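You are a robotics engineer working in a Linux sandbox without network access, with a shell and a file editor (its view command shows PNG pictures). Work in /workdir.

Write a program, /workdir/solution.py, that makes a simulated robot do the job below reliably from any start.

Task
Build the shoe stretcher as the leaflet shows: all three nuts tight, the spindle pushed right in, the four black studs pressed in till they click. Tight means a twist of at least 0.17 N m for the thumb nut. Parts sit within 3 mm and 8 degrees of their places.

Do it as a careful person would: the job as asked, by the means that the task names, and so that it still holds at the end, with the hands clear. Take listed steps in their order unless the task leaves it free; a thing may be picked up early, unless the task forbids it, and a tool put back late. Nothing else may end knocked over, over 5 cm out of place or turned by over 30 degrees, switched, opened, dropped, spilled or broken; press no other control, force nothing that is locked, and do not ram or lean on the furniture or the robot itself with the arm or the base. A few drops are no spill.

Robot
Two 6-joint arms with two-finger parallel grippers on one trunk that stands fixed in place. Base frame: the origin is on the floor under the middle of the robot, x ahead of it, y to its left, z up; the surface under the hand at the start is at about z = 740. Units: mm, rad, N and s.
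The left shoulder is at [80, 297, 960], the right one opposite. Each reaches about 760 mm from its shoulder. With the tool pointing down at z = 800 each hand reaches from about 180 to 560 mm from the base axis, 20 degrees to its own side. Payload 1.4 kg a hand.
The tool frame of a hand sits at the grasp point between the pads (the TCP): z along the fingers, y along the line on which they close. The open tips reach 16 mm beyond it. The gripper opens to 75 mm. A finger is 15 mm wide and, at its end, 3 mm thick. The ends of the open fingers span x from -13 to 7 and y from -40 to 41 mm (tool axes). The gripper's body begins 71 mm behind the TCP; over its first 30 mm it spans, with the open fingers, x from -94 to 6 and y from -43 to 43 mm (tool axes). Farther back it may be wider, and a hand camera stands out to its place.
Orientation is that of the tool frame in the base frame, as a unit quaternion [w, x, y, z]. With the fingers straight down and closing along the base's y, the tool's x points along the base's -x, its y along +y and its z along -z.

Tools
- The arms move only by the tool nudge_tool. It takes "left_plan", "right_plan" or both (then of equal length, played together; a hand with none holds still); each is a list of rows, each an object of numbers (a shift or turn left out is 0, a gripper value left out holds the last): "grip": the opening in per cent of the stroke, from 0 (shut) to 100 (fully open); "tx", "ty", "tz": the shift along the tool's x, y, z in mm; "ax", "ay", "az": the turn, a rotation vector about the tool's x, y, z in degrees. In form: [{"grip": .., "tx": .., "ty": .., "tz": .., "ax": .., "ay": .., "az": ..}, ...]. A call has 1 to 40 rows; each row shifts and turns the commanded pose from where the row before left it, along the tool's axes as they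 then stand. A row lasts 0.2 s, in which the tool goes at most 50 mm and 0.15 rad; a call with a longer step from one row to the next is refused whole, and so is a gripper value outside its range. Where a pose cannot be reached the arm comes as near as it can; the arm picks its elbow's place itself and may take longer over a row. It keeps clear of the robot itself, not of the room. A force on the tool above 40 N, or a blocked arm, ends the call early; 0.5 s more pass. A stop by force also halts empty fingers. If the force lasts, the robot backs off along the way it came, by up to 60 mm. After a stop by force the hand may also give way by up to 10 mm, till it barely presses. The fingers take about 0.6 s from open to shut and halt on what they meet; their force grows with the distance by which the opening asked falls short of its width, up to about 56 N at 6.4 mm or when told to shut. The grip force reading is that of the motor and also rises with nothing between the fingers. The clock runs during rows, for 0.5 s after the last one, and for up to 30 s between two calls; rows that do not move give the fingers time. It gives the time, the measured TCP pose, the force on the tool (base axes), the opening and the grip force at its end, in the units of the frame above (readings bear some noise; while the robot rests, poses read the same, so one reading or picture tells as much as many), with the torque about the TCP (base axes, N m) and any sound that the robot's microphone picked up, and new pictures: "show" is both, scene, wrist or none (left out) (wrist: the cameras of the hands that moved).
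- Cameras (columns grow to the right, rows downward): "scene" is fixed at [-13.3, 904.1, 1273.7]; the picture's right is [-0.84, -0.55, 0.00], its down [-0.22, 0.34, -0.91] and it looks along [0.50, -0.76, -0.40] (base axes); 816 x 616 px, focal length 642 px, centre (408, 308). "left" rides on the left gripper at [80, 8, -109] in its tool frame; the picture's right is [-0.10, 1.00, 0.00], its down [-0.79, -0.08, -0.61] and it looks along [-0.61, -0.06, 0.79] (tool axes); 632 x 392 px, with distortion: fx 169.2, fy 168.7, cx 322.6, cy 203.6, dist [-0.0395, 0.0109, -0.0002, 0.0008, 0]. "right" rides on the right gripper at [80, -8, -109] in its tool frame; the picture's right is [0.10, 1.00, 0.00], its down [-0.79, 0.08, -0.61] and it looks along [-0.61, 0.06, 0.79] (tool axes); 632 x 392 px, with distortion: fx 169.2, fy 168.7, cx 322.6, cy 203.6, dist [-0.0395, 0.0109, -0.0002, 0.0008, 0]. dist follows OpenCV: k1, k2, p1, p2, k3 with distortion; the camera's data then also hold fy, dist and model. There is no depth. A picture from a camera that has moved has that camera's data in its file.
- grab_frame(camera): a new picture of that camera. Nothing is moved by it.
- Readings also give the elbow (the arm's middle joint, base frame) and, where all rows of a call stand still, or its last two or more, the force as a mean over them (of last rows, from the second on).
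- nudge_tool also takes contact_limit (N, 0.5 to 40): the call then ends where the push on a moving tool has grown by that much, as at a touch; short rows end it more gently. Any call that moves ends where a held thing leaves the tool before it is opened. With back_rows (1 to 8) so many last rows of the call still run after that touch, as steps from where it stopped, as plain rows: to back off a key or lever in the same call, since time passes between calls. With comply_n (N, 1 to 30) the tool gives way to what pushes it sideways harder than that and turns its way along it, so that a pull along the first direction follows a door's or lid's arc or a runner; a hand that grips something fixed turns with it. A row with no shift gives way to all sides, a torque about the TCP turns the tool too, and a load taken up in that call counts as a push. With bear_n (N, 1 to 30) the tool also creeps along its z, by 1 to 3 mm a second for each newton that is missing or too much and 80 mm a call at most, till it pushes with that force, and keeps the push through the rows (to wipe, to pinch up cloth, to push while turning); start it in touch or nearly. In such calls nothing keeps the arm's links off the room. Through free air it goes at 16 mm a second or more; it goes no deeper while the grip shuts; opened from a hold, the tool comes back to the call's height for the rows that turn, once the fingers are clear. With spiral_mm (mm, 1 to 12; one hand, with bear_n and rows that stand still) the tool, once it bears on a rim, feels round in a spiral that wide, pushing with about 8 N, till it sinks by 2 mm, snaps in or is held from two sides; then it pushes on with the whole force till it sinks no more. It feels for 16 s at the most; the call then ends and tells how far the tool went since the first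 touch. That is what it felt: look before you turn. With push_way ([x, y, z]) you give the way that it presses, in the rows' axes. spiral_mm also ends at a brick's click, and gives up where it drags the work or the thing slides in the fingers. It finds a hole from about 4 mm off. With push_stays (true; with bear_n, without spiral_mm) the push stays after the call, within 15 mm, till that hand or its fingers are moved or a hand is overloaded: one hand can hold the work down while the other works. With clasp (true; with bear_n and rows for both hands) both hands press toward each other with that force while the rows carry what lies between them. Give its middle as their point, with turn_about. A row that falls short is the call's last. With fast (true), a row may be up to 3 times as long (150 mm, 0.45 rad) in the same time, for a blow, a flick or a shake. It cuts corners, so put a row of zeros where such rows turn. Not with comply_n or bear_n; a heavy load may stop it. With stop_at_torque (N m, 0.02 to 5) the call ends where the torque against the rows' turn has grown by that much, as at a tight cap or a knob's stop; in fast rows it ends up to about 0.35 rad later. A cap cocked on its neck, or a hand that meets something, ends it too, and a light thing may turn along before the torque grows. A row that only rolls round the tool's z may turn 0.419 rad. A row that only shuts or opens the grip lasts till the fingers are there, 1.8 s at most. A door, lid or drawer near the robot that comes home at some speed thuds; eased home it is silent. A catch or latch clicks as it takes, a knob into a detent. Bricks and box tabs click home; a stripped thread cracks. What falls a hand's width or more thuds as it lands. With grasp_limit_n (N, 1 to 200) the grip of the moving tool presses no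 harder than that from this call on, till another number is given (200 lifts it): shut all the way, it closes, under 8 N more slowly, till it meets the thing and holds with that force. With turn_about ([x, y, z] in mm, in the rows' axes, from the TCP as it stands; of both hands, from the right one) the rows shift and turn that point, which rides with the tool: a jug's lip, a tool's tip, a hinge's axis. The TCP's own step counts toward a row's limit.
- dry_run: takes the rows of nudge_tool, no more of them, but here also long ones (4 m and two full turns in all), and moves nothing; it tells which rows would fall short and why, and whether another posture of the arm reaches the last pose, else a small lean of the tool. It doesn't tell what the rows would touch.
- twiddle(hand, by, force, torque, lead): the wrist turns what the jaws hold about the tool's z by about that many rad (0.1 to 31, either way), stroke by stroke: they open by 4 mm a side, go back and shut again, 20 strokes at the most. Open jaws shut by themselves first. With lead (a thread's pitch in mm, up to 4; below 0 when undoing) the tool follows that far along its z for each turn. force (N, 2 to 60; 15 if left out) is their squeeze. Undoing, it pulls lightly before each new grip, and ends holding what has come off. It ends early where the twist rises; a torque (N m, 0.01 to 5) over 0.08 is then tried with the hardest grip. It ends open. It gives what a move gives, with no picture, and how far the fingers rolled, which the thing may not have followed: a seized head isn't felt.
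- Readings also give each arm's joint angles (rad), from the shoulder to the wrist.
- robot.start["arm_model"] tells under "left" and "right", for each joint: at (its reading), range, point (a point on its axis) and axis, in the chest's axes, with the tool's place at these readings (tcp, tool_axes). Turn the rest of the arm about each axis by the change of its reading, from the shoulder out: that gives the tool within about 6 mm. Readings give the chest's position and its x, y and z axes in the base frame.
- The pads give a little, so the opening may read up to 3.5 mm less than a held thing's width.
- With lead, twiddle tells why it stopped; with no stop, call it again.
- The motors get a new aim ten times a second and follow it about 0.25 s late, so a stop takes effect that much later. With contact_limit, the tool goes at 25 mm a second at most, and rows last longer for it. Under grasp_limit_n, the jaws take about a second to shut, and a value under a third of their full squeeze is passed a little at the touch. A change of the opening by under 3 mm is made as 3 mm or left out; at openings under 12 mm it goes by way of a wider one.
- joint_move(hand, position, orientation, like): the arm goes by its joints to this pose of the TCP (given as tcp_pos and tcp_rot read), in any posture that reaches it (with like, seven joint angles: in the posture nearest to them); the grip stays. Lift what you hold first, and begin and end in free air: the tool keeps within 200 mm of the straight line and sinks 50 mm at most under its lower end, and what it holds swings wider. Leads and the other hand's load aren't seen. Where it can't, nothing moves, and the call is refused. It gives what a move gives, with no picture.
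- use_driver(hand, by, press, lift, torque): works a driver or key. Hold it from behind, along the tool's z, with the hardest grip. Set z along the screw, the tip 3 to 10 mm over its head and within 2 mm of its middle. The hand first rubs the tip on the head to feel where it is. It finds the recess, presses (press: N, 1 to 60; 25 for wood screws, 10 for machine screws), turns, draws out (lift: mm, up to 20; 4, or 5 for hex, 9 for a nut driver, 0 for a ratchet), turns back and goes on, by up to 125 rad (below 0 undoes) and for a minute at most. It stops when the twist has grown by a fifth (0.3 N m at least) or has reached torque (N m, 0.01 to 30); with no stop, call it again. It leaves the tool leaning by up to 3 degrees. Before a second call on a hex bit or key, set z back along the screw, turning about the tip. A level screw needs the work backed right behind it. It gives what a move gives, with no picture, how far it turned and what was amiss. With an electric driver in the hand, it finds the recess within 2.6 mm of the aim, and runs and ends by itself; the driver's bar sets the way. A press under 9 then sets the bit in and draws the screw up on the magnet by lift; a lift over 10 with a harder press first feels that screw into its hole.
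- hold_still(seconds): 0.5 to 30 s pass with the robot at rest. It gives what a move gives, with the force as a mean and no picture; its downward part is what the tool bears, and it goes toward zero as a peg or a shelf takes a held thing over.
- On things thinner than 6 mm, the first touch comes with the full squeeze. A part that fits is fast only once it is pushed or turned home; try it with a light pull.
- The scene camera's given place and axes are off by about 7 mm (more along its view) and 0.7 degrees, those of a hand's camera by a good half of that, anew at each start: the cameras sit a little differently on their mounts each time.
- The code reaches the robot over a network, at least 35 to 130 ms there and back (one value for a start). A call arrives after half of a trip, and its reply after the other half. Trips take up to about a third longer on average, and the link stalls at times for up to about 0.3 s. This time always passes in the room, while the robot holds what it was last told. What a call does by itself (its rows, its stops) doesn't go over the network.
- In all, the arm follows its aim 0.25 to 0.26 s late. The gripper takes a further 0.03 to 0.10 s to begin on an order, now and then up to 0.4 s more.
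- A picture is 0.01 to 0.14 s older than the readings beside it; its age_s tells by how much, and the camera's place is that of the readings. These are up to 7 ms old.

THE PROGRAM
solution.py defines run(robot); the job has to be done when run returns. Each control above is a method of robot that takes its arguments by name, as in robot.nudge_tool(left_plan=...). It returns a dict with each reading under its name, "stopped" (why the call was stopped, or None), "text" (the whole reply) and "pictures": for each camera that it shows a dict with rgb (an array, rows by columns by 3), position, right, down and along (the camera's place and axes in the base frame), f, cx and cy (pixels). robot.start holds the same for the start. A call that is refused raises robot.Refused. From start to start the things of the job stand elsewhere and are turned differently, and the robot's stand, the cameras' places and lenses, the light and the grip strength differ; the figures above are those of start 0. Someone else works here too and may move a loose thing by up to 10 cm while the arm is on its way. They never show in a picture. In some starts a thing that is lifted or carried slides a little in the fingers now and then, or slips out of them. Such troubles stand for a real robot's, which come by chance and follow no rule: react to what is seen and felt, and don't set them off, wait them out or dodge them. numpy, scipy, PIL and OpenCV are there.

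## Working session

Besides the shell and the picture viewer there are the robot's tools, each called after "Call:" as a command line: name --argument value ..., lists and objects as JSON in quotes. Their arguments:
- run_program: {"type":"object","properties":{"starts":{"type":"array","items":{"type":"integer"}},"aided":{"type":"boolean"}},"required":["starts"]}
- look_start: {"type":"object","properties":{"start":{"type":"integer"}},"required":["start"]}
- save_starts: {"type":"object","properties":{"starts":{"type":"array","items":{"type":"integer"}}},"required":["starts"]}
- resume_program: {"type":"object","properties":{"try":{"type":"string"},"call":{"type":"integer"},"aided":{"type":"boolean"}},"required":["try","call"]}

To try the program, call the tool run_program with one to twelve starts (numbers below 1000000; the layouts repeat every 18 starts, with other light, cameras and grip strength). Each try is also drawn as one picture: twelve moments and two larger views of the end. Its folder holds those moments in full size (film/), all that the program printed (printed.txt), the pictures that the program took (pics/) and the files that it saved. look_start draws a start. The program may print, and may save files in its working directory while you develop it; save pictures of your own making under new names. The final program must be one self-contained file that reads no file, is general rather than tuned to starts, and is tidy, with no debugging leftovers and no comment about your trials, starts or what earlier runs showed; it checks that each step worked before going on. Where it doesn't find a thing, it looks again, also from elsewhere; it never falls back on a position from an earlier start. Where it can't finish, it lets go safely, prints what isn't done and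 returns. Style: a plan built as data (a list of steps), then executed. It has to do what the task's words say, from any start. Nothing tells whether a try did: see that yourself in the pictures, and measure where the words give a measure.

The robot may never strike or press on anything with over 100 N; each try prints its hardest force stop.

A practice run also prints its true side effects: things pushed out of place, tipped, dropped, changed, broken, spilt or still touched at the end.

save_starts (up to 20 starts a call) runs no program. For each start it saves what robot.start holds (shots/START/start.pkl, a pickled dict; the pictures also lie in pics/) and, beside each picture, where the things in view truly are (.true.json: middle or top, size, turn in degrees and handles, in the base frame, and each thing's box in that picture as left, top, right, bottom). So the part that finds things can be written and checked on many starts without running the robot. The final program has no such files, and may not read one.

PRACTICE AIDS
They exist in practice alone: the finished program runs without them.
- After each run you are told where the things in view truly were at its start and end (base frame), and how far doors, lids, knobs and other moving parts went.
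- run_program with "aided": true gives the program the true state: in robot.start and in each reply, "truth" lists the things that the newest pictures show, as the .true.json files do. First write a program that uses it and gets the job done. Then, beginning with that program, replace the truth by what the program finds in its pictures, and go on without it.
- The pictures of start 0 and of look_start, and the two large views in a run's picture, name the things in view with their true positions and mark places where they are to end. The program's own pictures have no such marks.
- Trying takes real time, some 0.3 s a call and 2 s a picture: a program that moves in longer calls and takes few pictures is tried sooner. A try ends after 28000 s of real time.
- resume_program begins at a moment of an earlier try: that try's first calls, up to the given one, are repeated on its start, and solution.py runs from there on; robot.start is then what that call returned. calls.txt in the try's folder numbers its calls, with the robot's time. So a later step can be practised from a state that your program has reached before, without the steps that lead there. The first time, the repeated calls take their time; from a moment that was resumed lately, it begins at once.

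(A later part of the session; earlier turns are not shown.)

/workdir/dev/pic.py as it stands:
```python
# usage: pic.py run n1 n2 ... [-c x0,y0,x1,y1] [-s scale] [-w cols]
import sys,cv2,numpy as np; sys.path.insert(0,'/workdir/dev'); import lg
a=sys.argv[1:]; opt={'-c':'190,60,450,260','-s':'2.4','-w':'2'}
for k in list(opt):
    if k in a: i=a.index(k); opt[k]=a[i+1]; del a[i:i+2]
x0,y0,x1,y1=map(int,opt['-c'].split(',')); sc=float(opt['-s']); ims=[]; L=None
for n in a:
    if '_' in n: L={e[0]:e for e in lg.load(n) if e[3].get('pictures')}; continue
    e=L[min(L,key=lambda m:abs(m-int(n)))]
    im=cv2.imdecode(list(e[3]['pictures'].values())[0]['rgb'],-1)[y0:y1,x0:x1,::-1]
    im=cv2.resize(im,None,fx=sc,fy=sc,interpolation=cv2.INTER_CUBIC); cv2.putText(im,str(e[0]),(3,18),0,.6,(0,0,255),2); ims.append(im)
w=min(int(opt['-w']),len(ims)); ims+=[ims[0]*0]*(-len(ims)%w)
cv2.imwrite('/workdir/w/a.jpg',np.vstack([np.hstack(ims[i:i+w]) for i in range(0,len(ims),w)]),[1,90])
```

```bash
cd /workdir; export OMP_NUM_THREADS=1 OPENBLAS_NUM_THREADS=1; python dev/pic.py 027_start49 235 237 241 -c 200,60,460,260 -s 3 -w 3; grep -h "grasped link" runs/02[0-7]_start*/trace.txt | awk '{$1="";print}' | cut -c1-110 | head -60
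```

```text
 grasped link F[ 1. -1. -0.] Mz-0.01 w22.9 lag[-0.6 1.5 -2.1] off [ 0.3 0.2 -0.7]
 grasped link F[-1. -0. 1.] Mz0.00 w63.1 lag[-0.9 2. -2.7] off [-1.3 -0.6 -0.8]
 grasped link F[-1. -0. 0.] Mz-0.01 w63.2 lag[ 1.1 1.6 -1.8] off [-1.3 -1.2 -0.3]
 grasped link F[1. 1. 1.] Mz0.02 w22.9 lag[-0.6 0.1 -0.4] off [ 0.4 -0.6 1. ]
 grasped link F[ 1. -0. 2.] Mz0.00 w22.8 lag[-1. -0.5 -1.2] off [0.3 0.4 0.2]
 grasped link F[-1. 1. 1.] Mz0.00 w23.0 lag[-0.8 -0.1 -1.4] off [0.7 0.2 0.2]
 grasped link F[-2. -0. 1.] Mz0.05 w22.8 lag[ 0.2 1.4 -2.8] off [-0.6 -0.1 -1. ]
 grasped link F[ 2. -0. 2.] Mz-0.01 w22.9 lag[-0.8 0.2 -0.1] off [-0.3 -0.5 1.6]
 grasped link F[-2. 1. -0.] Mz-0.02 w23.0 lag[-0.5 0.7 -1.8] off [0.5 0.3 0. ]
 grasped link F[-1. -0. 1.] Mz0.00 w22.9 lag[ 0.1 1.8 -1.5] off [-0.9 -0.4 0.4]
 grasped link F[-2. 2. 0.] Mz-0.04 w22.8 lag[ 0.4 0.3 -0.3] off [ 0.7 -1.3 1.5]
 grasped link F[-2. -0. 1.] Mz-0.02 w63.4 lag[0. 0.4 0.3] off [2.4 0.1 1.1]
 grasped link F[ 1. -1. 2.] Mz-0.04 w22.9 lag[-1.3 1.1 -3. ] off [-0.3 0.9 -1.5]
 grasped link F[-1. 0. 0.] Mz0.03 w63.2 lag[-0.9 -1.6 -1.8] off [ 0.1 0.6 -0.2]
 grasped link F[-0. 0. -0.] Mz0.06 w23.0 lag[-0.1 1.2 -1.7] off [-0.1 -0. -0.2]
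 grasped link F[-1. 0. 2.] Mz-0.01 w22.8 lag[-2. 1.4 -3.6] off [-0.1 1.2 -1.9]
 grasped link F[-0. 0. -0.] Mz0.05 w22.9 lag[0.3 0.3 0.3] off [-0.2 0.1 1.7]
 grasped link F[-1. 1. 1.] Mz-0.01 w22.9 lag[-0.6 1. -1.9] off [ 0.2 1.7 -0.1]
 grasped link F[-3. -0. 2.] Mz-0.03 w63.2 lag[-1.3 1.4 -3.6] off [-1.4 -0.4 -1.6]
 grasped link F[ 0. -1. 2.] Mz-0.01 w22.8 lag[-0.5 -0.1 -2.7] off [-0.1 -0.1 -1.2]
 grasped link F[ 1. -1. 1.] Mz0.02 w63.1 lag[-1.1 1.1 -3.4] off [-0.3 -0.6 -2. ]
 grasped link F[-1. 1. 0.] Mz0.03 w22.9 lag[ 0.3 0.5 -0.7] off [ 0.7 -0.3 0.4]
 grasped link F[-1. 1. 0.] Mz-0.01 w22.9 lag[ 0.1 -0.7 -1.8] off [ 0.4 -1.6 -0.5]
 grasped link F[-1. -0. 1.] Mz0.04 w22.9 lag[ 0. 0.2 -2.5] off [-0.5 0.1 -0.8]
 grasped link F[-1. 0. 0.] Mz0.00 w22.9 lag[-0.6 2. -2.5] off [-0.9 -0.2 -0.9]
 grasped link F[ 1. -0. 1.] Mz0.00 w63.0 lag[-0.1 1.3 -3.8] off [-1.5 0.3 -2.1]
 grasped link F[ 1. -0. 1.] Mz-0.02 w22.8 lag[-0.9 0.5 -2.8] off [-0.9 1.3 -1.2]
 grasped link F[ 1. -0. 1.] Mz0.01 w63.1 lag[ 0.1 -1.1 -2.5] off [-0.5 0.1 -0.6]
 grasped link F[-1. -0. -0.] Mz0.08 w25.2 lag[-0.5 -1.1 1.8] off [-1.8 1. 3. ]
```

View /workdir/w/a.jpg

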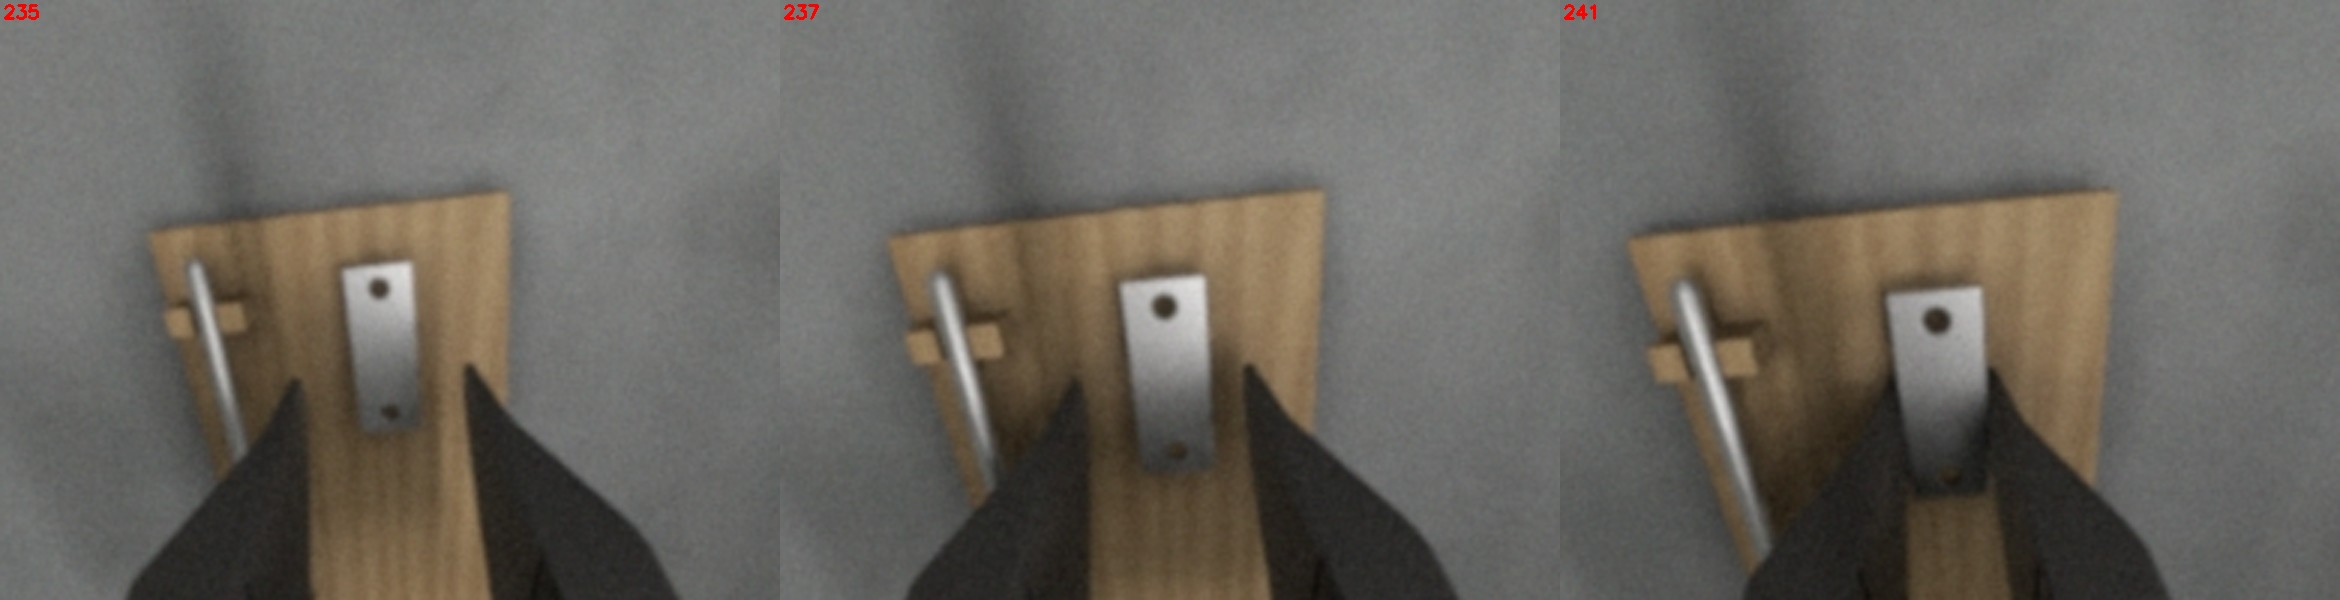

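```bash
cd /workdir; export OMP_NUM_THREADS=1 OPENBLAS_NUM_THREADS=1; grep -n -A6 "plan spindle" runs/027_start{19,21,24,27}/trace.txt | grep -E "plan|look" | cut -c1-150 | head -20; grep -A5 "plan link" runs/027_start{18,19,21}/trace.txt | cut -c1-150; cat dev/lg.py; cat src/lab.py
```

```text
runs/027_start19/trace.txt:317:#586 plan spindle [585. 228. 764.] y-81 left [580. 242. 775.] z[ 0.3  0.  -1. ] yaw-81 skew0 w8 o32
runs/027_start19/trace.txt-318-#590  look l board:T0.72 spindle:T0.60
runs/027_start19/trace.txt-319-#592  look l spindle:T0.65
runs/027_start19/trace.txt-322-#596  look l spindle:T0.64 (dz0 tilt-2/8)
runs/027_start19/trace.txt-323-#600  look r frame:T0.72
runs/027_start19/trace.txt:330:#608 plan spindle [278. 137. 759.] y-84 left [266. 240. 764.] z[-0.  0. -1.] yaw-84 skew0 w24 o48
runs/027_start19/trace.txt-331-#612  look l frame:F0.46 spindle:T0.68
runs/027_start19/trace.txt-332-#614  look l spindle:T0.72
runs/027_start19/trace.txt-334-#617  look l frame:N0.68 spindle:T0.65 (dz1 tilt2/9)
runs/027_start19/trace.txt-335-#619  look r frame:T0.71
runs/027_start21/trace.txt:282:#486 plan spindle [552. 287. 763.] y-81 left [550. 302. 771.] z[-0.  0. -1.] yaw-81 skew0 w8 o32
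runs/027_start21/trace.txt-283-#490  look l board:T0.73 spindle:T0.59
runs/027_start21/trace.txt-284-#492  look l spindle:T0.62
runs/027_start21/trace.txt-287-#496  look l spindle:T0.60 (dz1 tilt-1/8)
runs/027_start21/trace.txt-288-#500  look r frame:T0.64
runs/027_start21/trace.txt:295:#508 plan spindle [344. 101. 760.] y-87 left [340. 205. 765.] z[-0. -0. -1.] yaw-87 skew0 w24 o48
runs/027_start21/trace.txt-296-#512  look l frame:F0.45 spindle:T0.57
runs/027_start21/trace.txt-297-#514  look l spindle:T0.68
runs/027_start21/trace.txt-299-#517  look l frame:N0.66 spindle:T0.62 (dz1 tilt3/8)
runs/027_start21/trace.txt-300-#519  look r frame:T0.69
runs/027_start18/trace.txt:#227 plan link [598. 282. 758.] y-3 left [594. 283. 770.] z[ 0.3 -0.  -0.9] yaw-3 skew0 w64 o75
runs/027_start18/trace.txt-#230  look l board:T0.68 link:T0.68
runs/027_start18/trace.txt-#232  look l link:T0.83
runs/027_start18/trace.txt-#234  grasped link F[-3. -0.  2.] Mz-0.03 w63.2 lag[-1.3  1.4 -3.6] off [-1.4 -0.4 -1.6]
runs/027_start18/trace.txt-#236  look l link:T0.85 (dz-1 tilt0/1)
runs/027_start18/trace.txt-#239  look l frame:T0.70 link:T0.87 (dz-1 tilt1/1)
--
runs/027_start19/trace.txt:#182 plan link [537. 141. 758.] y8 left [537. 143. 771.] z[ 0.  -0.2 -1. ] yaw-82 skew0 w24 o48
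runs/027_start19/trace.txt-#187  look l board:T0.76 link:T0.82
runs/027_start19/trace.txt-#189  look l link:T0.89
runs/027_start19/trace.txt-#191  grasped link F[ 0. -1.  2.] Mz-0.01 w22.8 lag[-0.5 -0.1 -2.7] off [-0.1 -0.1 -1.2]
runs/027_start19/trace.txt-#193  look l link:T0.82 (dz-1 tilt0/1)
runs/027_start19/trace.txt-#195 nudge_tool stopped in row 6 (left hand): the held thing left the tool; the commanded pose is now the measured one
--
runs/027_start19/trace.txt:#200 plan link [480. 108. 740.] y10 left [480. 108. 756.] z[ 0.  0. -1.] yaw10 skew0 w64 o75
runs/027_start19/trace.txt-#202  look l link:T0.62
runs/027_start19/trace.txt-#202  observe ['link'] False link0.62
runs/027_start19/trace.txt-#204  look l link:T0.66
runs/027_start19/trace.txt-#206  grasped link F[ 1. -1.  1.] Mz0.02 w63.1 lag[-1.1  1.1 -3.4] off [-0.3 -0.6 -2. ]
runs/027_start19/trace.txt-#208  look l link:T0.71 (dz-0 tilt4/1)
--
runs/027_start21/trace.txt:#215 plan link [503. 201. 758.] y8 left [503. 203. 771.] z[ 0.  -0.2 -1. ] yaw-82 skew0 w24 o48
runs/027_start21/trace.txt-#219  look l board:T0.69 link:T0.82
runs/027_start21/trace.txt-#221  look l link:T0.81
runs/027_start21/trace.txt-#223  grasped link F[-1.  1.  0.] Mz-0.01 w22.9 lag[ 0.1 -0.7 -1.8] off [ 0.4 -1.6 -0.5]
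runs/027_start21/trace.txt-#225  look l link:T0.74 (dz-0 tilt0/1)
runs/027_start21/trace.txt-#228  look l frame:T0.72 link:T0.56 (dz-0 tilt0/1)
import pickle,cv2,numpy as np
def load(run,pics=False):
    out=[]
    with open(f'/workdir/runs/{run}/log.pk','rb') as f:
        while True:
            try: e=pickle.load(f)
            except EOFError: break
            if pics:
                for p in (e[3].get('pictures') or {}).values(): p['rgb']=cv2.imdecode(p['rgb'],-1)
            out.append(e)
    return out
class Fake:
    """replays logged replies in order, from after call n"""
    class Refused(Exception): pass
    def __init__(s,log,n=0):
        s.log=[e for e in log if e[0]>n]; s.replay=True; s.start=[e for e in log if e[0]<=n and 't' in e[3]][-1][3]
    def __getattr__(s,name):
        def f(**k):
            if not s.log: raise SystemExit('log ended')
            e=s.log.pop(0)
            if e[1]!=name: raise SystemExit(f'log diverges at {e[0]}: {e[1]} vs {name}')
            if 'refused' in e[3]: raise s.Refused(e[3]['refused'])
            return e[3]
        return f
import pickle, time, os, io, sys
np.set_printoptions(precision=1,suppress=True,linewidth=200)
NAMES={'stretcher frame':'frame','heel block':'heel','wedge':'wedge','brass bearing':'bearing','link plate':'link','thumb nut':'nut','pressure stud':'stud','spindle board':'board','plug block':'rack','spindle':'spindle','left toe block':'left toe','right toe block':'right toe'}
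def truepose(t):
    k=NAMES[t['name']]; x,y,z=t['centre']
    return flat(x,y,t['yaw'],764. if k=='spindle' else t['foot_top_z'][0])
def drawview(view,objs,sc=2,screens=()):
    im=cv2.resize(np.clip(view.image[...,::-1]-20,0,255).astype(np.uint8),None,fx=sc,fy=sc,interpolation=cv2.INTER_CUBIC)
    for k,(sh,T) in enumerate(objs):
        o=view.outline(sh,T,[b for j,b in enumerate(objs) if j!=k]+list(screens),spacing=2.5)
        for (u,v),r in zip((o.pixels+.5)*sc-.5,o.rim): cv2.circle(im,(int(u*16),int(v*16)),10,(0,255,0) if r else (255,0,255),-1,cv2.LINE_AA,4)
    return im
def seed(world,truth):
    for t in truth:
        k=NAMES.get(t['name'])
        if k and not any(u.kind==k and norm(u.pose()[:2,3]-t['centre'][:2])<12 for u in world.things):
            T=truepose(t); d=on_table(T,.6,1.)
            if k in('spindle','link','stud'): d=d+scatter(.3,.3)
            Thing(world,k,T,d)
def show(T): return f'{T[:3,3].round()} y{yaw_of(T):.0f}'+(f' up{T[2,:3]}' if T[2,2]<.98 else '')
def showtool(T): return f'{T[:3,3].round()} z{T[:3,2]} yaw{yaw_of(T@DOWN):.0f}'
```

```bash
cd /workdir; export OMP_NUM_THREADS=1 OPENBLAS_NUM_THREADS=1; python dev/pic.py 027_start21 225 490 492 027_start18 236 027_start19 193 590 -c 200,40,500,260 -s 2.4 -w 3
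```

```text
(no output)
```

View /workdir/w/a.jpg

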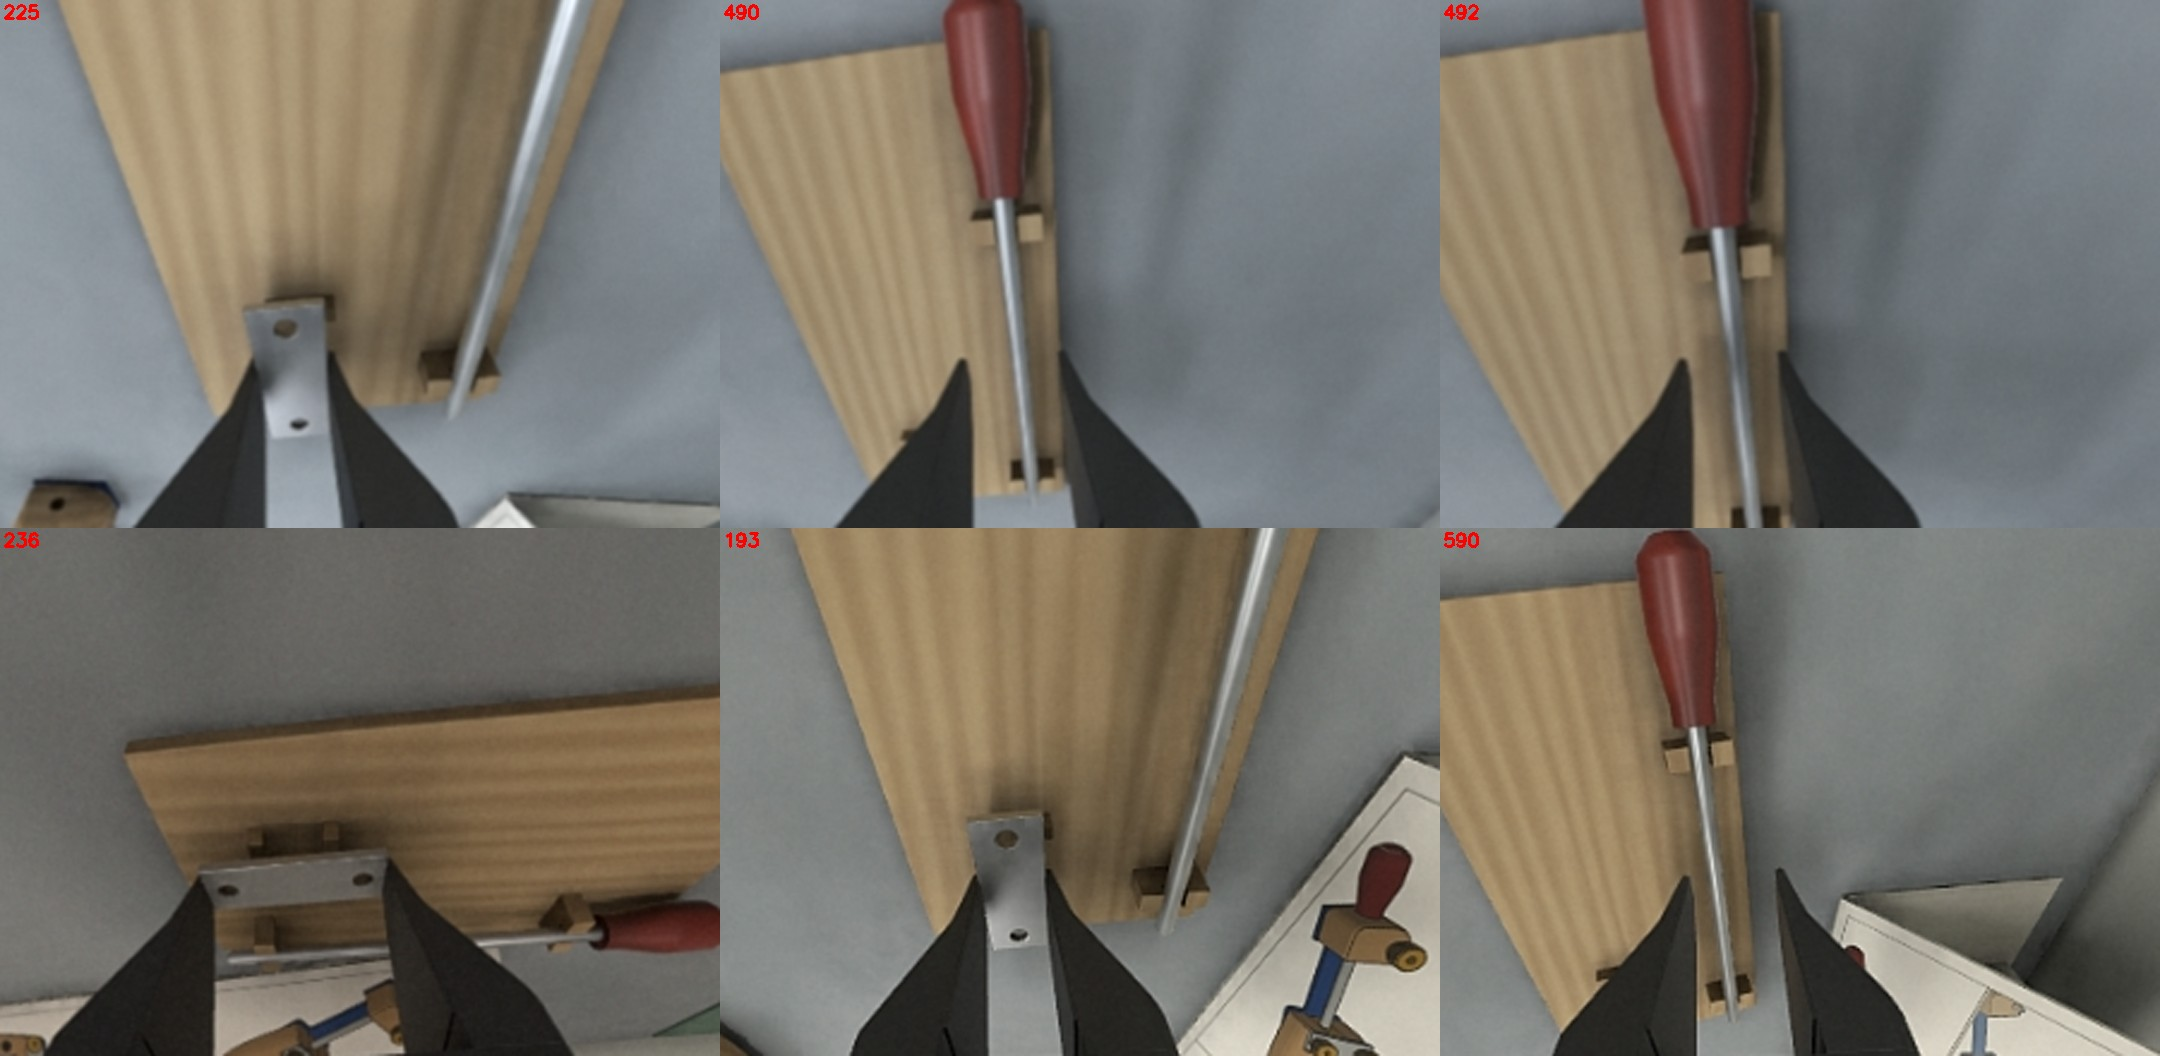

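```bash
cd /workdir/src; cat p4_world.py p5_site.py
```

```text
# ---------------------------------------------------------------- what is known

def on_table(T, degrees, mm):
    """The covariance, in the axes of T, of sliding and turning on a level surface."""
    M = np.kron(np.eye(2), T[:3, :3].T)
    return M @ scatter((0.02, 0.02, degrees), (mm, mm, 0.03)) @ M.T


class Thing:
    """A part or fixture. Its holder is a hand, the frame or, on the table, None."""

    def __init__(self, world, kind, T, doubt, holder=None):
        self.world, self.kind, self.shape = world, kind, SHAPES[kind]
        self.slot = world.spare.pop() if world.spare else world.reserve(6)
        self.score, self.credit, self.nearest = 0.0, 0.0, np.inf
        self.place(T, doubt, holder)
        world.things.append(self)

    def place(self, T, doubt, holder=None):
        self.holder, self.local = holder, inverse(holder.pose()) @ T if holder else T
        self.world.doubt[self.slot, :] = self.world.doubt[:, self.slot] = 0
        self.unsettle(doubt)

    def unsettle(self, doubt):
        self.world.doubt[self.slot, self.slot] += doubt

    def pose(self):
        return self.holder.pose() @ self.local if self.holder else self.local

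    def riders(self):
        return [thing for thing in self.world.things if thing.holder is self]

    def load(self):
        return [(rider.kind, rider.local) for rider in self.riders()]

    def middle(self):
        return carry(self.pose(), self.shape.middle)

    def sway(self):
        """How the thing moves with each unknown of the world."""
        J = self.holder.sway() if self.holder else np.zeros((6, len(self.world.doubt)))
        J[:, self.slot] += twist_map(self.pose())
        return J

    def play(self, degrees, mm):
        """The covariance of the ways in which it may have been moved."""
        if isinstance(self.holder, Arm):
            down, sideways = self.pose()[2, :3], np.clip(self.shape.radius / 45, 0, 1) ** 2
            return scatter(degrees, sideways * mm / 2) + np.pad(np.outer(down, down), (3, 0)) * (1 - sideways ** 2) * mm ** 2 / 4
        return scatter(degrees / 4, mm / 4) if self.holder else on_table(self.pose(), degrees, mm)


class Arm:
    """An arm's readings, and the calibration that turns them into the true pose of its tool."""

    SPREAD = np.r_[[1.2 * DEG] * 5, 2.5 * DEG, [2.0] * 3, [0.25 * DEG] * 3, [1.0] * 3, np.array([0.1, 0.3, 0.4]) * DEG]
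    SAG_JOINTS, SAG = (1, 3, 4), np.array([0.06, 0.45, 0.85]) * DEG
    SLACK = scatter(0.13, 0.45)

    def __init__(self, world, name):
        self.world, self.name, self.side = world, name, SIDES[name]
        self.slot, self.slack = world.reserve(len(self.SPREAD)), world.reserve(6)
        world.doubt[self.slot, self.slot] = np.diag(self.SPREAD ** 2)
        world.doubt[self.slack, self.slack] = self.SLACK
        self.reading, self.opening, self.mount, self.tone, self.known = None, 75.0, None, None, None

    def read(self, reply):
        w, x, y, z = reply[f"{self.name}_tcp_rot"]
        reading = pose(reply[f"{self.name}_tcp_pos"], Rotation.from_quat([x, y, z, w]).as_matrix())
        if self.reading is not None:
            mm, degrees = gap_between(self.reading, reading)
            keep, world = np.exp(-0.15 * np.sqrt(mm + 3 * degrees)), self.world
            world.errors[self.slack] *= keep
            world.doubt[self.slack, :] *= keep
            world.doubt[:, self.slack] *= keep
            world.doubt[self.slack, self.slack] += (1 - keep ** 2) * self.SLACK
        self.reading, self.opening, self.known = reading, reply[f"{self.name}_gripper_width"], None
        self.force = np.array(reply[f"{self.name}_force"], float)
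        self.torque = np.array(reply[f"{self.name}_ft_torque"], float)

    def _terms(self, q):
        """The stand's pose, the joints' errors, the tool's offset and the levers of the hand's weight."""
        errors, frames = self.world.errors[self.slot], arm_chain(self.side, q)
        tilt = np.r_[self.world.errors[self.world.tilt], 0]
        stand = shift(*errors[6:9]) @ spin(tilt, 1 / DEG, arm_base(0))
        weight = carry(frames[5], -70 * Z)
        levers = np.array([np.cross(Z, weight - frames[j][:3, 3]) @ frames[j][:3, int(j < 4)] / 100
                           for j in self.SAG_JOINTS])
        offsets = errors[:6].copy()
        offsets[list(self.SAG_JOINTS)] += levers * (self.SAG + errors[15:])
        return stand, offsets, nudge(errors[9:15] + self.world.errors[self.slack]), levers

    def pose(self):
        if self.known is None:
            q = arm_joints(self.side, self.reading)
            stand, offsets, tool, levers = self._terms(q)
            frames = [stand @ F for F in arm_chain(self.side, q + offsets)]
            T, J = frames[6] @ tool, np.zeros((6, len(self.world.doubt)))
            joints = np.array([twist_map(F)[:, axis] for F, axis in zip(frames, JOINT_AXES)]).T
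            J[:, self.world.tilt] = twist_map(pose(arm_base(0)))[:, :2]
            J[:, self.slot] = np.c_[joints, np.eye(6)[:, 3:], twist_map(T), joints[:, self.SAG_JOINTS] * levers]
            J[:, self.slack] = twist_map(T)
            self.known = T, J
        return self.known[0]

    def pose_for(self, reading):
        """Where the tool truly is when the arm reads so."""
        q = arm_joints(self.side, reading)
        stand, offsets, tool, _ = self._terms(q)
        return stand @ arm_chain(self.side, q + offsets)[6] @ tool

    def play(self, mm):
        """The covariance of the tool's own error when a thing is seen so far off its place."""
        return scatter(0.03 * mm, 0.3 * mm)

    def sway(self):
        self.pose()
        return self.known[1].copy()

    def joints_for(self, tools):
        """Roughly what the joints read when the tool truly is at each of these poses."""
        stand, offsets, tool, _ = self._terms(np.array([0, 0.6, 1.7, 0.85, 0, 0]))
        return arm_joints(self.side, inverse(stand) @ tools @ inverse(tool)) - offsets

    def reading_for(self, T, force=(0, 0, 0)):
        """The command under which the tool truly is at T, while its soft joints let it push with a force."""
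        stand, offsets, tool, _ = self._terms(arm_joints(self.side, T))
        q = arm_joints(self.side, inverse(stand) @ T @ inverse(tool), 0.25) - offsets
        *frames, end = arm_chain(self.side, q)
        torques = [np.cross(end[:3, 3] - F[:3, 3], force) @ F[:3, axis] for F, axis in zip(frames, JOINT_AXES)]
        return arm_chain(self.side, q + torques / STIFFNESS)[6]

    def bodies(self, T=None):
        T = self.pose() if T is None else T
        return [(FINGERS[s], T @ shift(y=s * self.opening / 2)) for s in FINGERS] + [(PALM, T)]

    def find_mount(self, picture):
        """Where the camera sits on the hand, from the outline of the open fingers."""
        view = View(picture)
        view.pose = inverse(self.reading) @ view.pose
        level = np.log(view.image).mean(2)
        view.colours = np.dstack([level < np.median(level[330:380, 300:350]) + 0.45] * HOLE).astype(np.float32)
        *fingers, palm = self.bodies(np.eye(4))
        both = Shape([(carry(T, corners), BLACK) for shape, T in fingers for corners in shape.corners], crease=179)
        lever = twist_map(view.pose)
        doubt = lever @ scatter(0.25, 3.5) @ lever.T
        T = view.search(view.outline(both, np.eye(4), [palm]), np.eye(4), doubt)
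        self.mount = inverse(view.refine(both, T, doubt, [palm], (3, 2, 1.5, 1.5))) @ view.pose


class World:
    """A Kalman filter over the errors of both arms and the poses of all things."""

    MATCH, FIND = 0.5, 0.55

    def __init__(self):
        self.errors, self.doubt, self.spare = np.zeros(0), np.zeros((0, 0)), []
        self.arms, self.things, self.loads, self.lost, self.clicked = [], [], dict(HOLDERS), [], False
        self.tilt = self.reserve(2)
        self.doubt[self.tilt, self.tilt] = np.eye(2) * DEG ** 2

    def reserve(self, count):
        self.errors, self.doubt = np.pad(self.errors, (0, count)), np.pad(self.doubt, (0, count))
        for arm in self.arms:
            arm.known = None
        return slice(len(self.errors) - count, len(self.errors))

    def named(self, kind):
        return [thing for thing in self.things if thing.kind == kind]

    def forget(self, thing):
        if thing.kind in HOLDERS and len(self.named(thing.kind)) == 1:
            self.loads[thing.kind] = thing.load()
        for rider in thing.riders():
            self.forget(rider)
        self.things.remove(thing)
        self.spare.append(thing.slot)

    def lose(self, thing):
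        """Forgets a thing, and notes where to look for it."""
        self.lost.append(thing.middle())
        self.forget(thing)

    def bodies(self, but=None):
        return [(thing.shape, thing.pose()) for thing in self.things if not but or but not in (thing, thing.holder)]

    def screens(self, but=None):
        return [body for arm in self.arms for body in arm.bodies()] + self.bodies(but)

    def view(self, arm, picture):
        view = View(picture)
        view.pose = arm.pose() @ arm.mount
        if arm.tone is None:
            arm.tone = view.table_tone()
        view.sort_colours(arm.tone)
        return view

    def track(self, arm, view, thing, plays=(3, 10)):
        """Fits a thing to a picture and learns from it. True: seen; False: not there; None: out of sight."""
        T, screens, shape = thing.pose(), self.screens(thing), thing.shape.laden(thing.load())
        outline = view.outline(shape, T, screens)
        if outline.rim.sum() < 12:
            return None
        J = twist_map(inverse(T)) @ (thing.sway() - arm.sway())
        M, best = twist_map(inverse(T) @ arm.pose()), (-1, 0, T, 0)
        for play, search in [(0, False), (0, True)] + [(play, True) for play in plays]:
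            doubt = 2 * J @ self.doubt @ J.T + scatter(0.15, 0.2)
            doubt += (thing.play(play, play) + M @ arm.play(play) @ M.T) * bool(play)
            found = view.refine(shape, view.search(outline, T, doubt) if search else T, doubt, screens)
            fitted = view.outline(shape, found, screens)
            odds = 0.35 + 0.6 * np.exp(-0.5 * norm(np.divide(gap_between(T, found), (4, 6))) ** 2) if search else 1
            if odds * view.support(fitted) > best[0]:
                best = (odds * view.support(fitted), view.agreement(fitted), found, play)
            if best[1] > self.MATCH + 0.2:
                break
        _, thing.score, found, play = best
        if thing.score < self.MATCH:
            return False
        if play:
            thing.unsettle(thing.play(play, play))
            self.doubt[arm.slack, arm.slack] += arm.play(play) * (thing.holder is not arm)
        self.learn_laden(arm, view, thing, found)
        return True

    def choose(self, arm, view, thing, poses, doubt, least=MATCH):
        """Puts a thing at the first of the poses, or at one that the picture bears out clearly better; False if none."""
        screens, shape = self.screens(thing), thing.shape.laden(thing.load())
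        fits = [view.refine(shape, view.search(view.outline(shape, T, screens), T, doubt, 4, 150), doubt, screens)
                for T in poses]
        outlines = [view.outline(shape, T, screens) for T in fits]
        best = int(np.argmax([view.support(outline) * (0.8 if k else 1) for k, outline in enumerate(outlines)]))
        thing.score = view.agreement(outlines[best])
        if thing.score > least:
            thing.place(poses[best], doubt, thing.holder)
            self.learn_laden(arm, view, thing, fits[best])
        return thing.score > least

    def learn_laden(self, arm, view, thing, found):
        """Learns from a thing and from the best seen of those that ride on it."""
        if not thing.riders():
            return self.learn(arm, view, thing, found)
        moved, fits = found @ inverse(thing.pose()), []
        for member in [thing, *thing.riders()]:
            screens = [body for a in self.arms for body in a.bodies()]
            screens += [(t.shape, moved @ t.pose() if thing in (t, t.holder) else t.pose())
                        for t in self.things if t is not member]
            T = view.refine(member.shape, moved @ member.pose(), scatter(0.4, 0.5), screens, (1.5, 1.5))
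            outline = view.outline(member.shape, T, screens)
            if view.agreement(outline) > self.MATCH:
                fits.append((-outline.rim.sum(), len(fits), member, inverse(view.pose) @ T))
        for _, _, member, seen in sorted(fits)[:4]:
            self.learn(arm, view, member, view.pose @ seen)

    def learn(self, arm, view, thing, found):
        """Takes in that the picture shows a thing at the pose found."""
        T, shape = thing.pose(), thing.shape
        J = twist_map(inverse(T)) @ (thing.sway() - arm.sway())
        pixel = norm(T[:3, 3] - view.pose[:3, 3]) / view.focal[0]
        screens = self.screens(thing) + [(rider.shape, found @ rider.local) for rider in thing.riders()]
        H, g = view.evidence(view.outline(shape, found, screens), 1.5, found)
        soften = np.linalg.inv(np.eye(6) + H @ scatter(0.2 * pixel / shape.radius / DEG, 0.1 * pixel))
        H, g = soften @ H, soften @ (g + H @ move_of(inverse(T) @ found))
        expected = J @ self.doubt @ J.T
        gain = np.linalg.inv(np.eye(6) + H @ expected)
        if (gain @ g) @ expected @ (gain @ g) > 30:
            thing.unsettle(thing.play(3, 3))
            gain = np.linalg.inv(np.eye(6) + H @ J @ self.doubt @ J.T)
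        reach = self.doubt @ J.T
        self.doubt -= reach @ gain @ H @ reach.T
        self.doubt = (self.doubt + self.doubt.T) / 2
        change = reach @ gain @ g
        self.errors += change
        for other in self.things:
            other.local = other.local @ nudge(change[other.slot])
        for other in self.arms:
            other.known = None
        view.pose = arm.pose() @ arm.mount

    def observe(self, arm, view, kinds, fallen=False, area=None):
        """Follows the known things in a picture, corrects those of these kinds that were mistaken, adds new ones."""
        def distance(T):
            return norm(T[:3, 3] - view.pose[:3, 3])

        def rate(thing, score):
            thing.credit = 0.7 * thing.credit + (score - 0.42) * min(1.5, 300 / distance(thing.pose()))
            if score > self.FIND:
                thing.nearest = min(thing.nearest, distance(thing.pose()))

        for thing in sorted(self.things, key=lambda t: distance(t.pose()) / t.shape.radius):
            thing.score = 0.0
            if thing.kind in LOOKS and distance(thing.pose()) < 600 and not thing.holder:
                seen = self.track(arm, view, thing, ())
                if seen or (seen is False and view.share_shown(thing.shape, thing.pose(), self.screens(thing)) > 0.8):
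                    rate(thing, thing.score)
        open_to_doubt = [t for t in self.things if t.kind in kinds and not t.holder and (
            t.score < self.MATCH or (t.kind not in HOLDERS and distance(t.pose()) < 1.1 * t.nearest))]
        settled = [t for t in self.things if t not in open_to_doubt and t.holder not in open_to_doubt]
        for score, kind, guess, found, doubt in list(self.discover(arm, view, kinds, settled, fallen, area)):
            shape = SHAPES[kind]
            rivals = [t for t in open_to_doubt if t in self.things and norm(t.middle() - carry(found, shape.middle)) < 22]
            same = [t for t in rivals if t.kind == kind and t.score > self.MATCH
                    and gap_between(shape.alike(found, t.pose()), t.pose())[1] < 15]
            if same or any(score < t.score + 0.04 or (distance(found) > 1.3 * t.nearest and t.credit > score - 0.42)
                           for t in rivals):
                continue
            for rival in rivals:
                self.forget(rival)
            thing = Thing(self, kind, guess, on_table(guess, 30, 50) + doubt)
            for load, place in self.loads.get(kind, ()):
                Thing(self, load, guess @ place, scatter(0.5, 0.6), thing)
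            self.learn(arm, view, thing, found)
            rate(thing, score)
        for kind in kinds:
            ranked = sorted(self.named(kind), key=lambda t: (not t.holder, -t.credit))
            for k, thing in enumerate(ranked):
                if not thing.holder and (k >= COUNTS[kind] or thing.credit < -0.15):
                    self.forget(thing)

    def discover(self, arm, view, kinds, settled, fallen=False, area=None):
        """What the picture shows of these kinds besides the settled things: score, kind, guess, fit and doubt."""
        shapes, finds = {kind: SHAPES[kind].laden(self.loads.get(kind)) for kind in kinds}, []
        for colour in sorted({LOOKS[kind].colour for kind in kinds}):
            beneath = [t for t in settled if fallen and t.kind in HOLDERS and LOOKS[t.kind].colour != colour]
            floors = [(t.shape, t.pose()) for t in beneath]
            screens = [body for a in self.arms for body in a.bodies()] + finds
            screens += [(t.shape, t.pose()) for t in settled if t not in beneath]
            floor, heights = view.covered(floors), relief(floors)
            akin = {WOOD: (BRASS, 0.9), BRASS: (WOOD, 0.75), BLUE: (WOOD, bool(self.loads["frame"]))}.get(colour, (0, 0))
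            field = view.colours[..., colour] + akin[1] * view.colours[..., akin[0]] * (1 - floor)
            field = 2 * field - 1 + sum(view.colours[..., c] for c in (BLACK, RED) if c != colour)
            for _ in range(2):
                free, before = 1 - view.covered(screens), len(screens)
                batches = [[("link", T) for T in view.hole_pairs(free, area)]] if colour == STEEL else (
                    [(kind, T) for kind, shape in shapes.items() if LOOKS[kind].colour == colour
                     for T in view.best_guesses(LOOKS[kind], shape, fallen, field * free, blob)]
                    for blob in view.blobs(colour, free, floor, area))
                for guesses in batches:
                    guesses = [(kind, view.raised(shapes[kind], T, heights)) for kind, T in guesses]
                    for doubt in (scatter(0.15, 0.2), scatter(5, 1.5))[:1 + fallen]:
                        fits = [(*self.try_out(arm, view, shapes[kind], T, doubt, screens), kind, T) for kind, T in guesses]
                        score, T, kind, guess = max(fits, key=lambda fit: fit[0], default=(0, 0, 0, 0))
                        if score > self.FIND and all(norm(S[:3, 3] - T[:3, 3]) > 18 for _, S in screens):
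                            screens.append((shapes[kind], T))
                            finds.append(screens[-1])
                            yield score, kind, guess, T, doubt
                            break
                if len(screens) == before:
                    break

    def try_out(self, arm, view, shape, guess, doubt, screens):
        J = twist_map(inverse(guess)) @ arm.sway()
        doubt = doubt + J @ self.doubt @ J.T + on_table(guess, 5, 0.03 * shape.radius + 2)
        T = view.refine(shape, view.search(view.outline(shape, guess, screens), guess, doubt, 4, 150), doubt, screens)
        score = view.agreement(view.outline(shape, T, screens))
        return score * min(1, view.share_shown(shape, T, screens) + 0.3), T


# ---------------------------------------------------------------- the table as a map

CELL, MAP_CORNER, MAP_SIZE = 2.5, np.array([-150.0, -850.0]), np.array([520, 680])
MAP_POINTS = np.moveaxis(np.indices(MAP_SIZE), 0, 2) * CELL + MAP_CORNER
PLATFORM_EDGE, PLATFORM_TOP = 172, 878


def lookup(chart, points):
    cells = np.clip(np.rint((points[..., :2] - MAP_CORNER) / CELL).astype(int), 0, MAP_SIZE - 1)
    return chart[cells[..., 0], cells[..., 1]]


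def widen(chart, mm):
    size = 2 * round(mm / CELL) + 1
    return cv2.dilate(chart, cv2.getStructuringElement(cv2.MORPH_ELLIPSE, (size, size)))


def room_in(mask):
    """For each cell of a mask, the distance to its border."""
    return cv2.distanceTransform(mask.astype(np.uint8), cv2.DIST_L2, 5) * CELL


def relief(bodies):
    """The height of whatever is uppermost in each cell: the table, the robot's stand or one of the bodies."""
    chart = np.where(MAP_POINTS[..., 0] < PLATFORM_EDGE, PLATFORM_TOP, TABLE).astype(np.float32)
    for shape, T in bodies:
        for corners, planes in zip(shape.corners, shape.planes):
            cells = (carry(T, corners)[:, :2] - MAP_CORNER) / CELL
            window = tuple(slice(max(int(a), 0), max(int(b) + 2, 0)) for a, b in zip(cells.min(0), cells.max(0)))
            a, b, c, d = (planes @ inverse(T)).T
            depth = -(MAP_POINTS[window] @ [a, b] + d) + 0.4 * CELL * np.hypot(a, b)
            top = np.where(c > 0, depth / np.maximum(c, 1e-6), np.inf).min(2)
            bottom = np.where(c <= 0, depth / np.minimum(c, -1e-6), -np.inf).max(2)
            chart[window] = np.maximum(chart[window], np.where(top > bottom, top, TABLE))
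    return chart


def chart_colour(views, colour):
    """For each cell of the table's plane, the most that any of the views shows of a colour there."""
    points = np.dstack([MAP_POINTS, np.full(MAP_SIZE, TABLE)])
    return np.max([view.chart(view.colours[..., colour].copy(), points) for view in views], axis=0)


def table_room(bare):
    """How far each cell lies inside the edges of the table."""
    mask = cv2.morphologyEx((bare > 0.6).astype(np.uint8), cv2.MORPH_OPEN, np.ones((13, 13)))
    outline = max(cv2.findContours(mask, cv2.RETR_EXTERNAL, cv2.CHAIN_APPROX_SIMPLE)[0], key=cv2.contourArea)
    return room_in(paint([cv2.convexHull(outline)], MAP_SIZE[::-1]))


def leaflet_pose(bare, white):
    """The leaflet's lower edge is where a white strip of its width rises from bare table."""
    along, ends = np.arange(-200, 201, 20), (-240, -225, 225, 240)
    sheet = np.array([(x, y, 0) for x in along for y in (8, 16, 24)])
    around = np.array([(x, y, 0) for x in along for y in (-8, -16)] + [(x, y, 0) for x in ends for y in (4, 12, 20)] * 2)
    places, contrast, best = MAP_POINTS[260:460:2, 200:480:2].reshape(-1, 1, 2), white - bare, (-1, None)
    for yaw in range(-124, -54, 4):
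        inner, outer = (lookup(contrast, places + carry(spin(Z, yaw), points)[:, :2]) for points in (sheet, around))
        score = inner.mean(1) - np.minimum(outer, 0).mean(1) - 2 * np.maximum(outer, 0).mean(1)
        if score.max() > best[0]:
            best = (score.max(), flat(*places[score.argmax(), 0], yaw))
    return best[1] if best[0] > 0.8 else None
```

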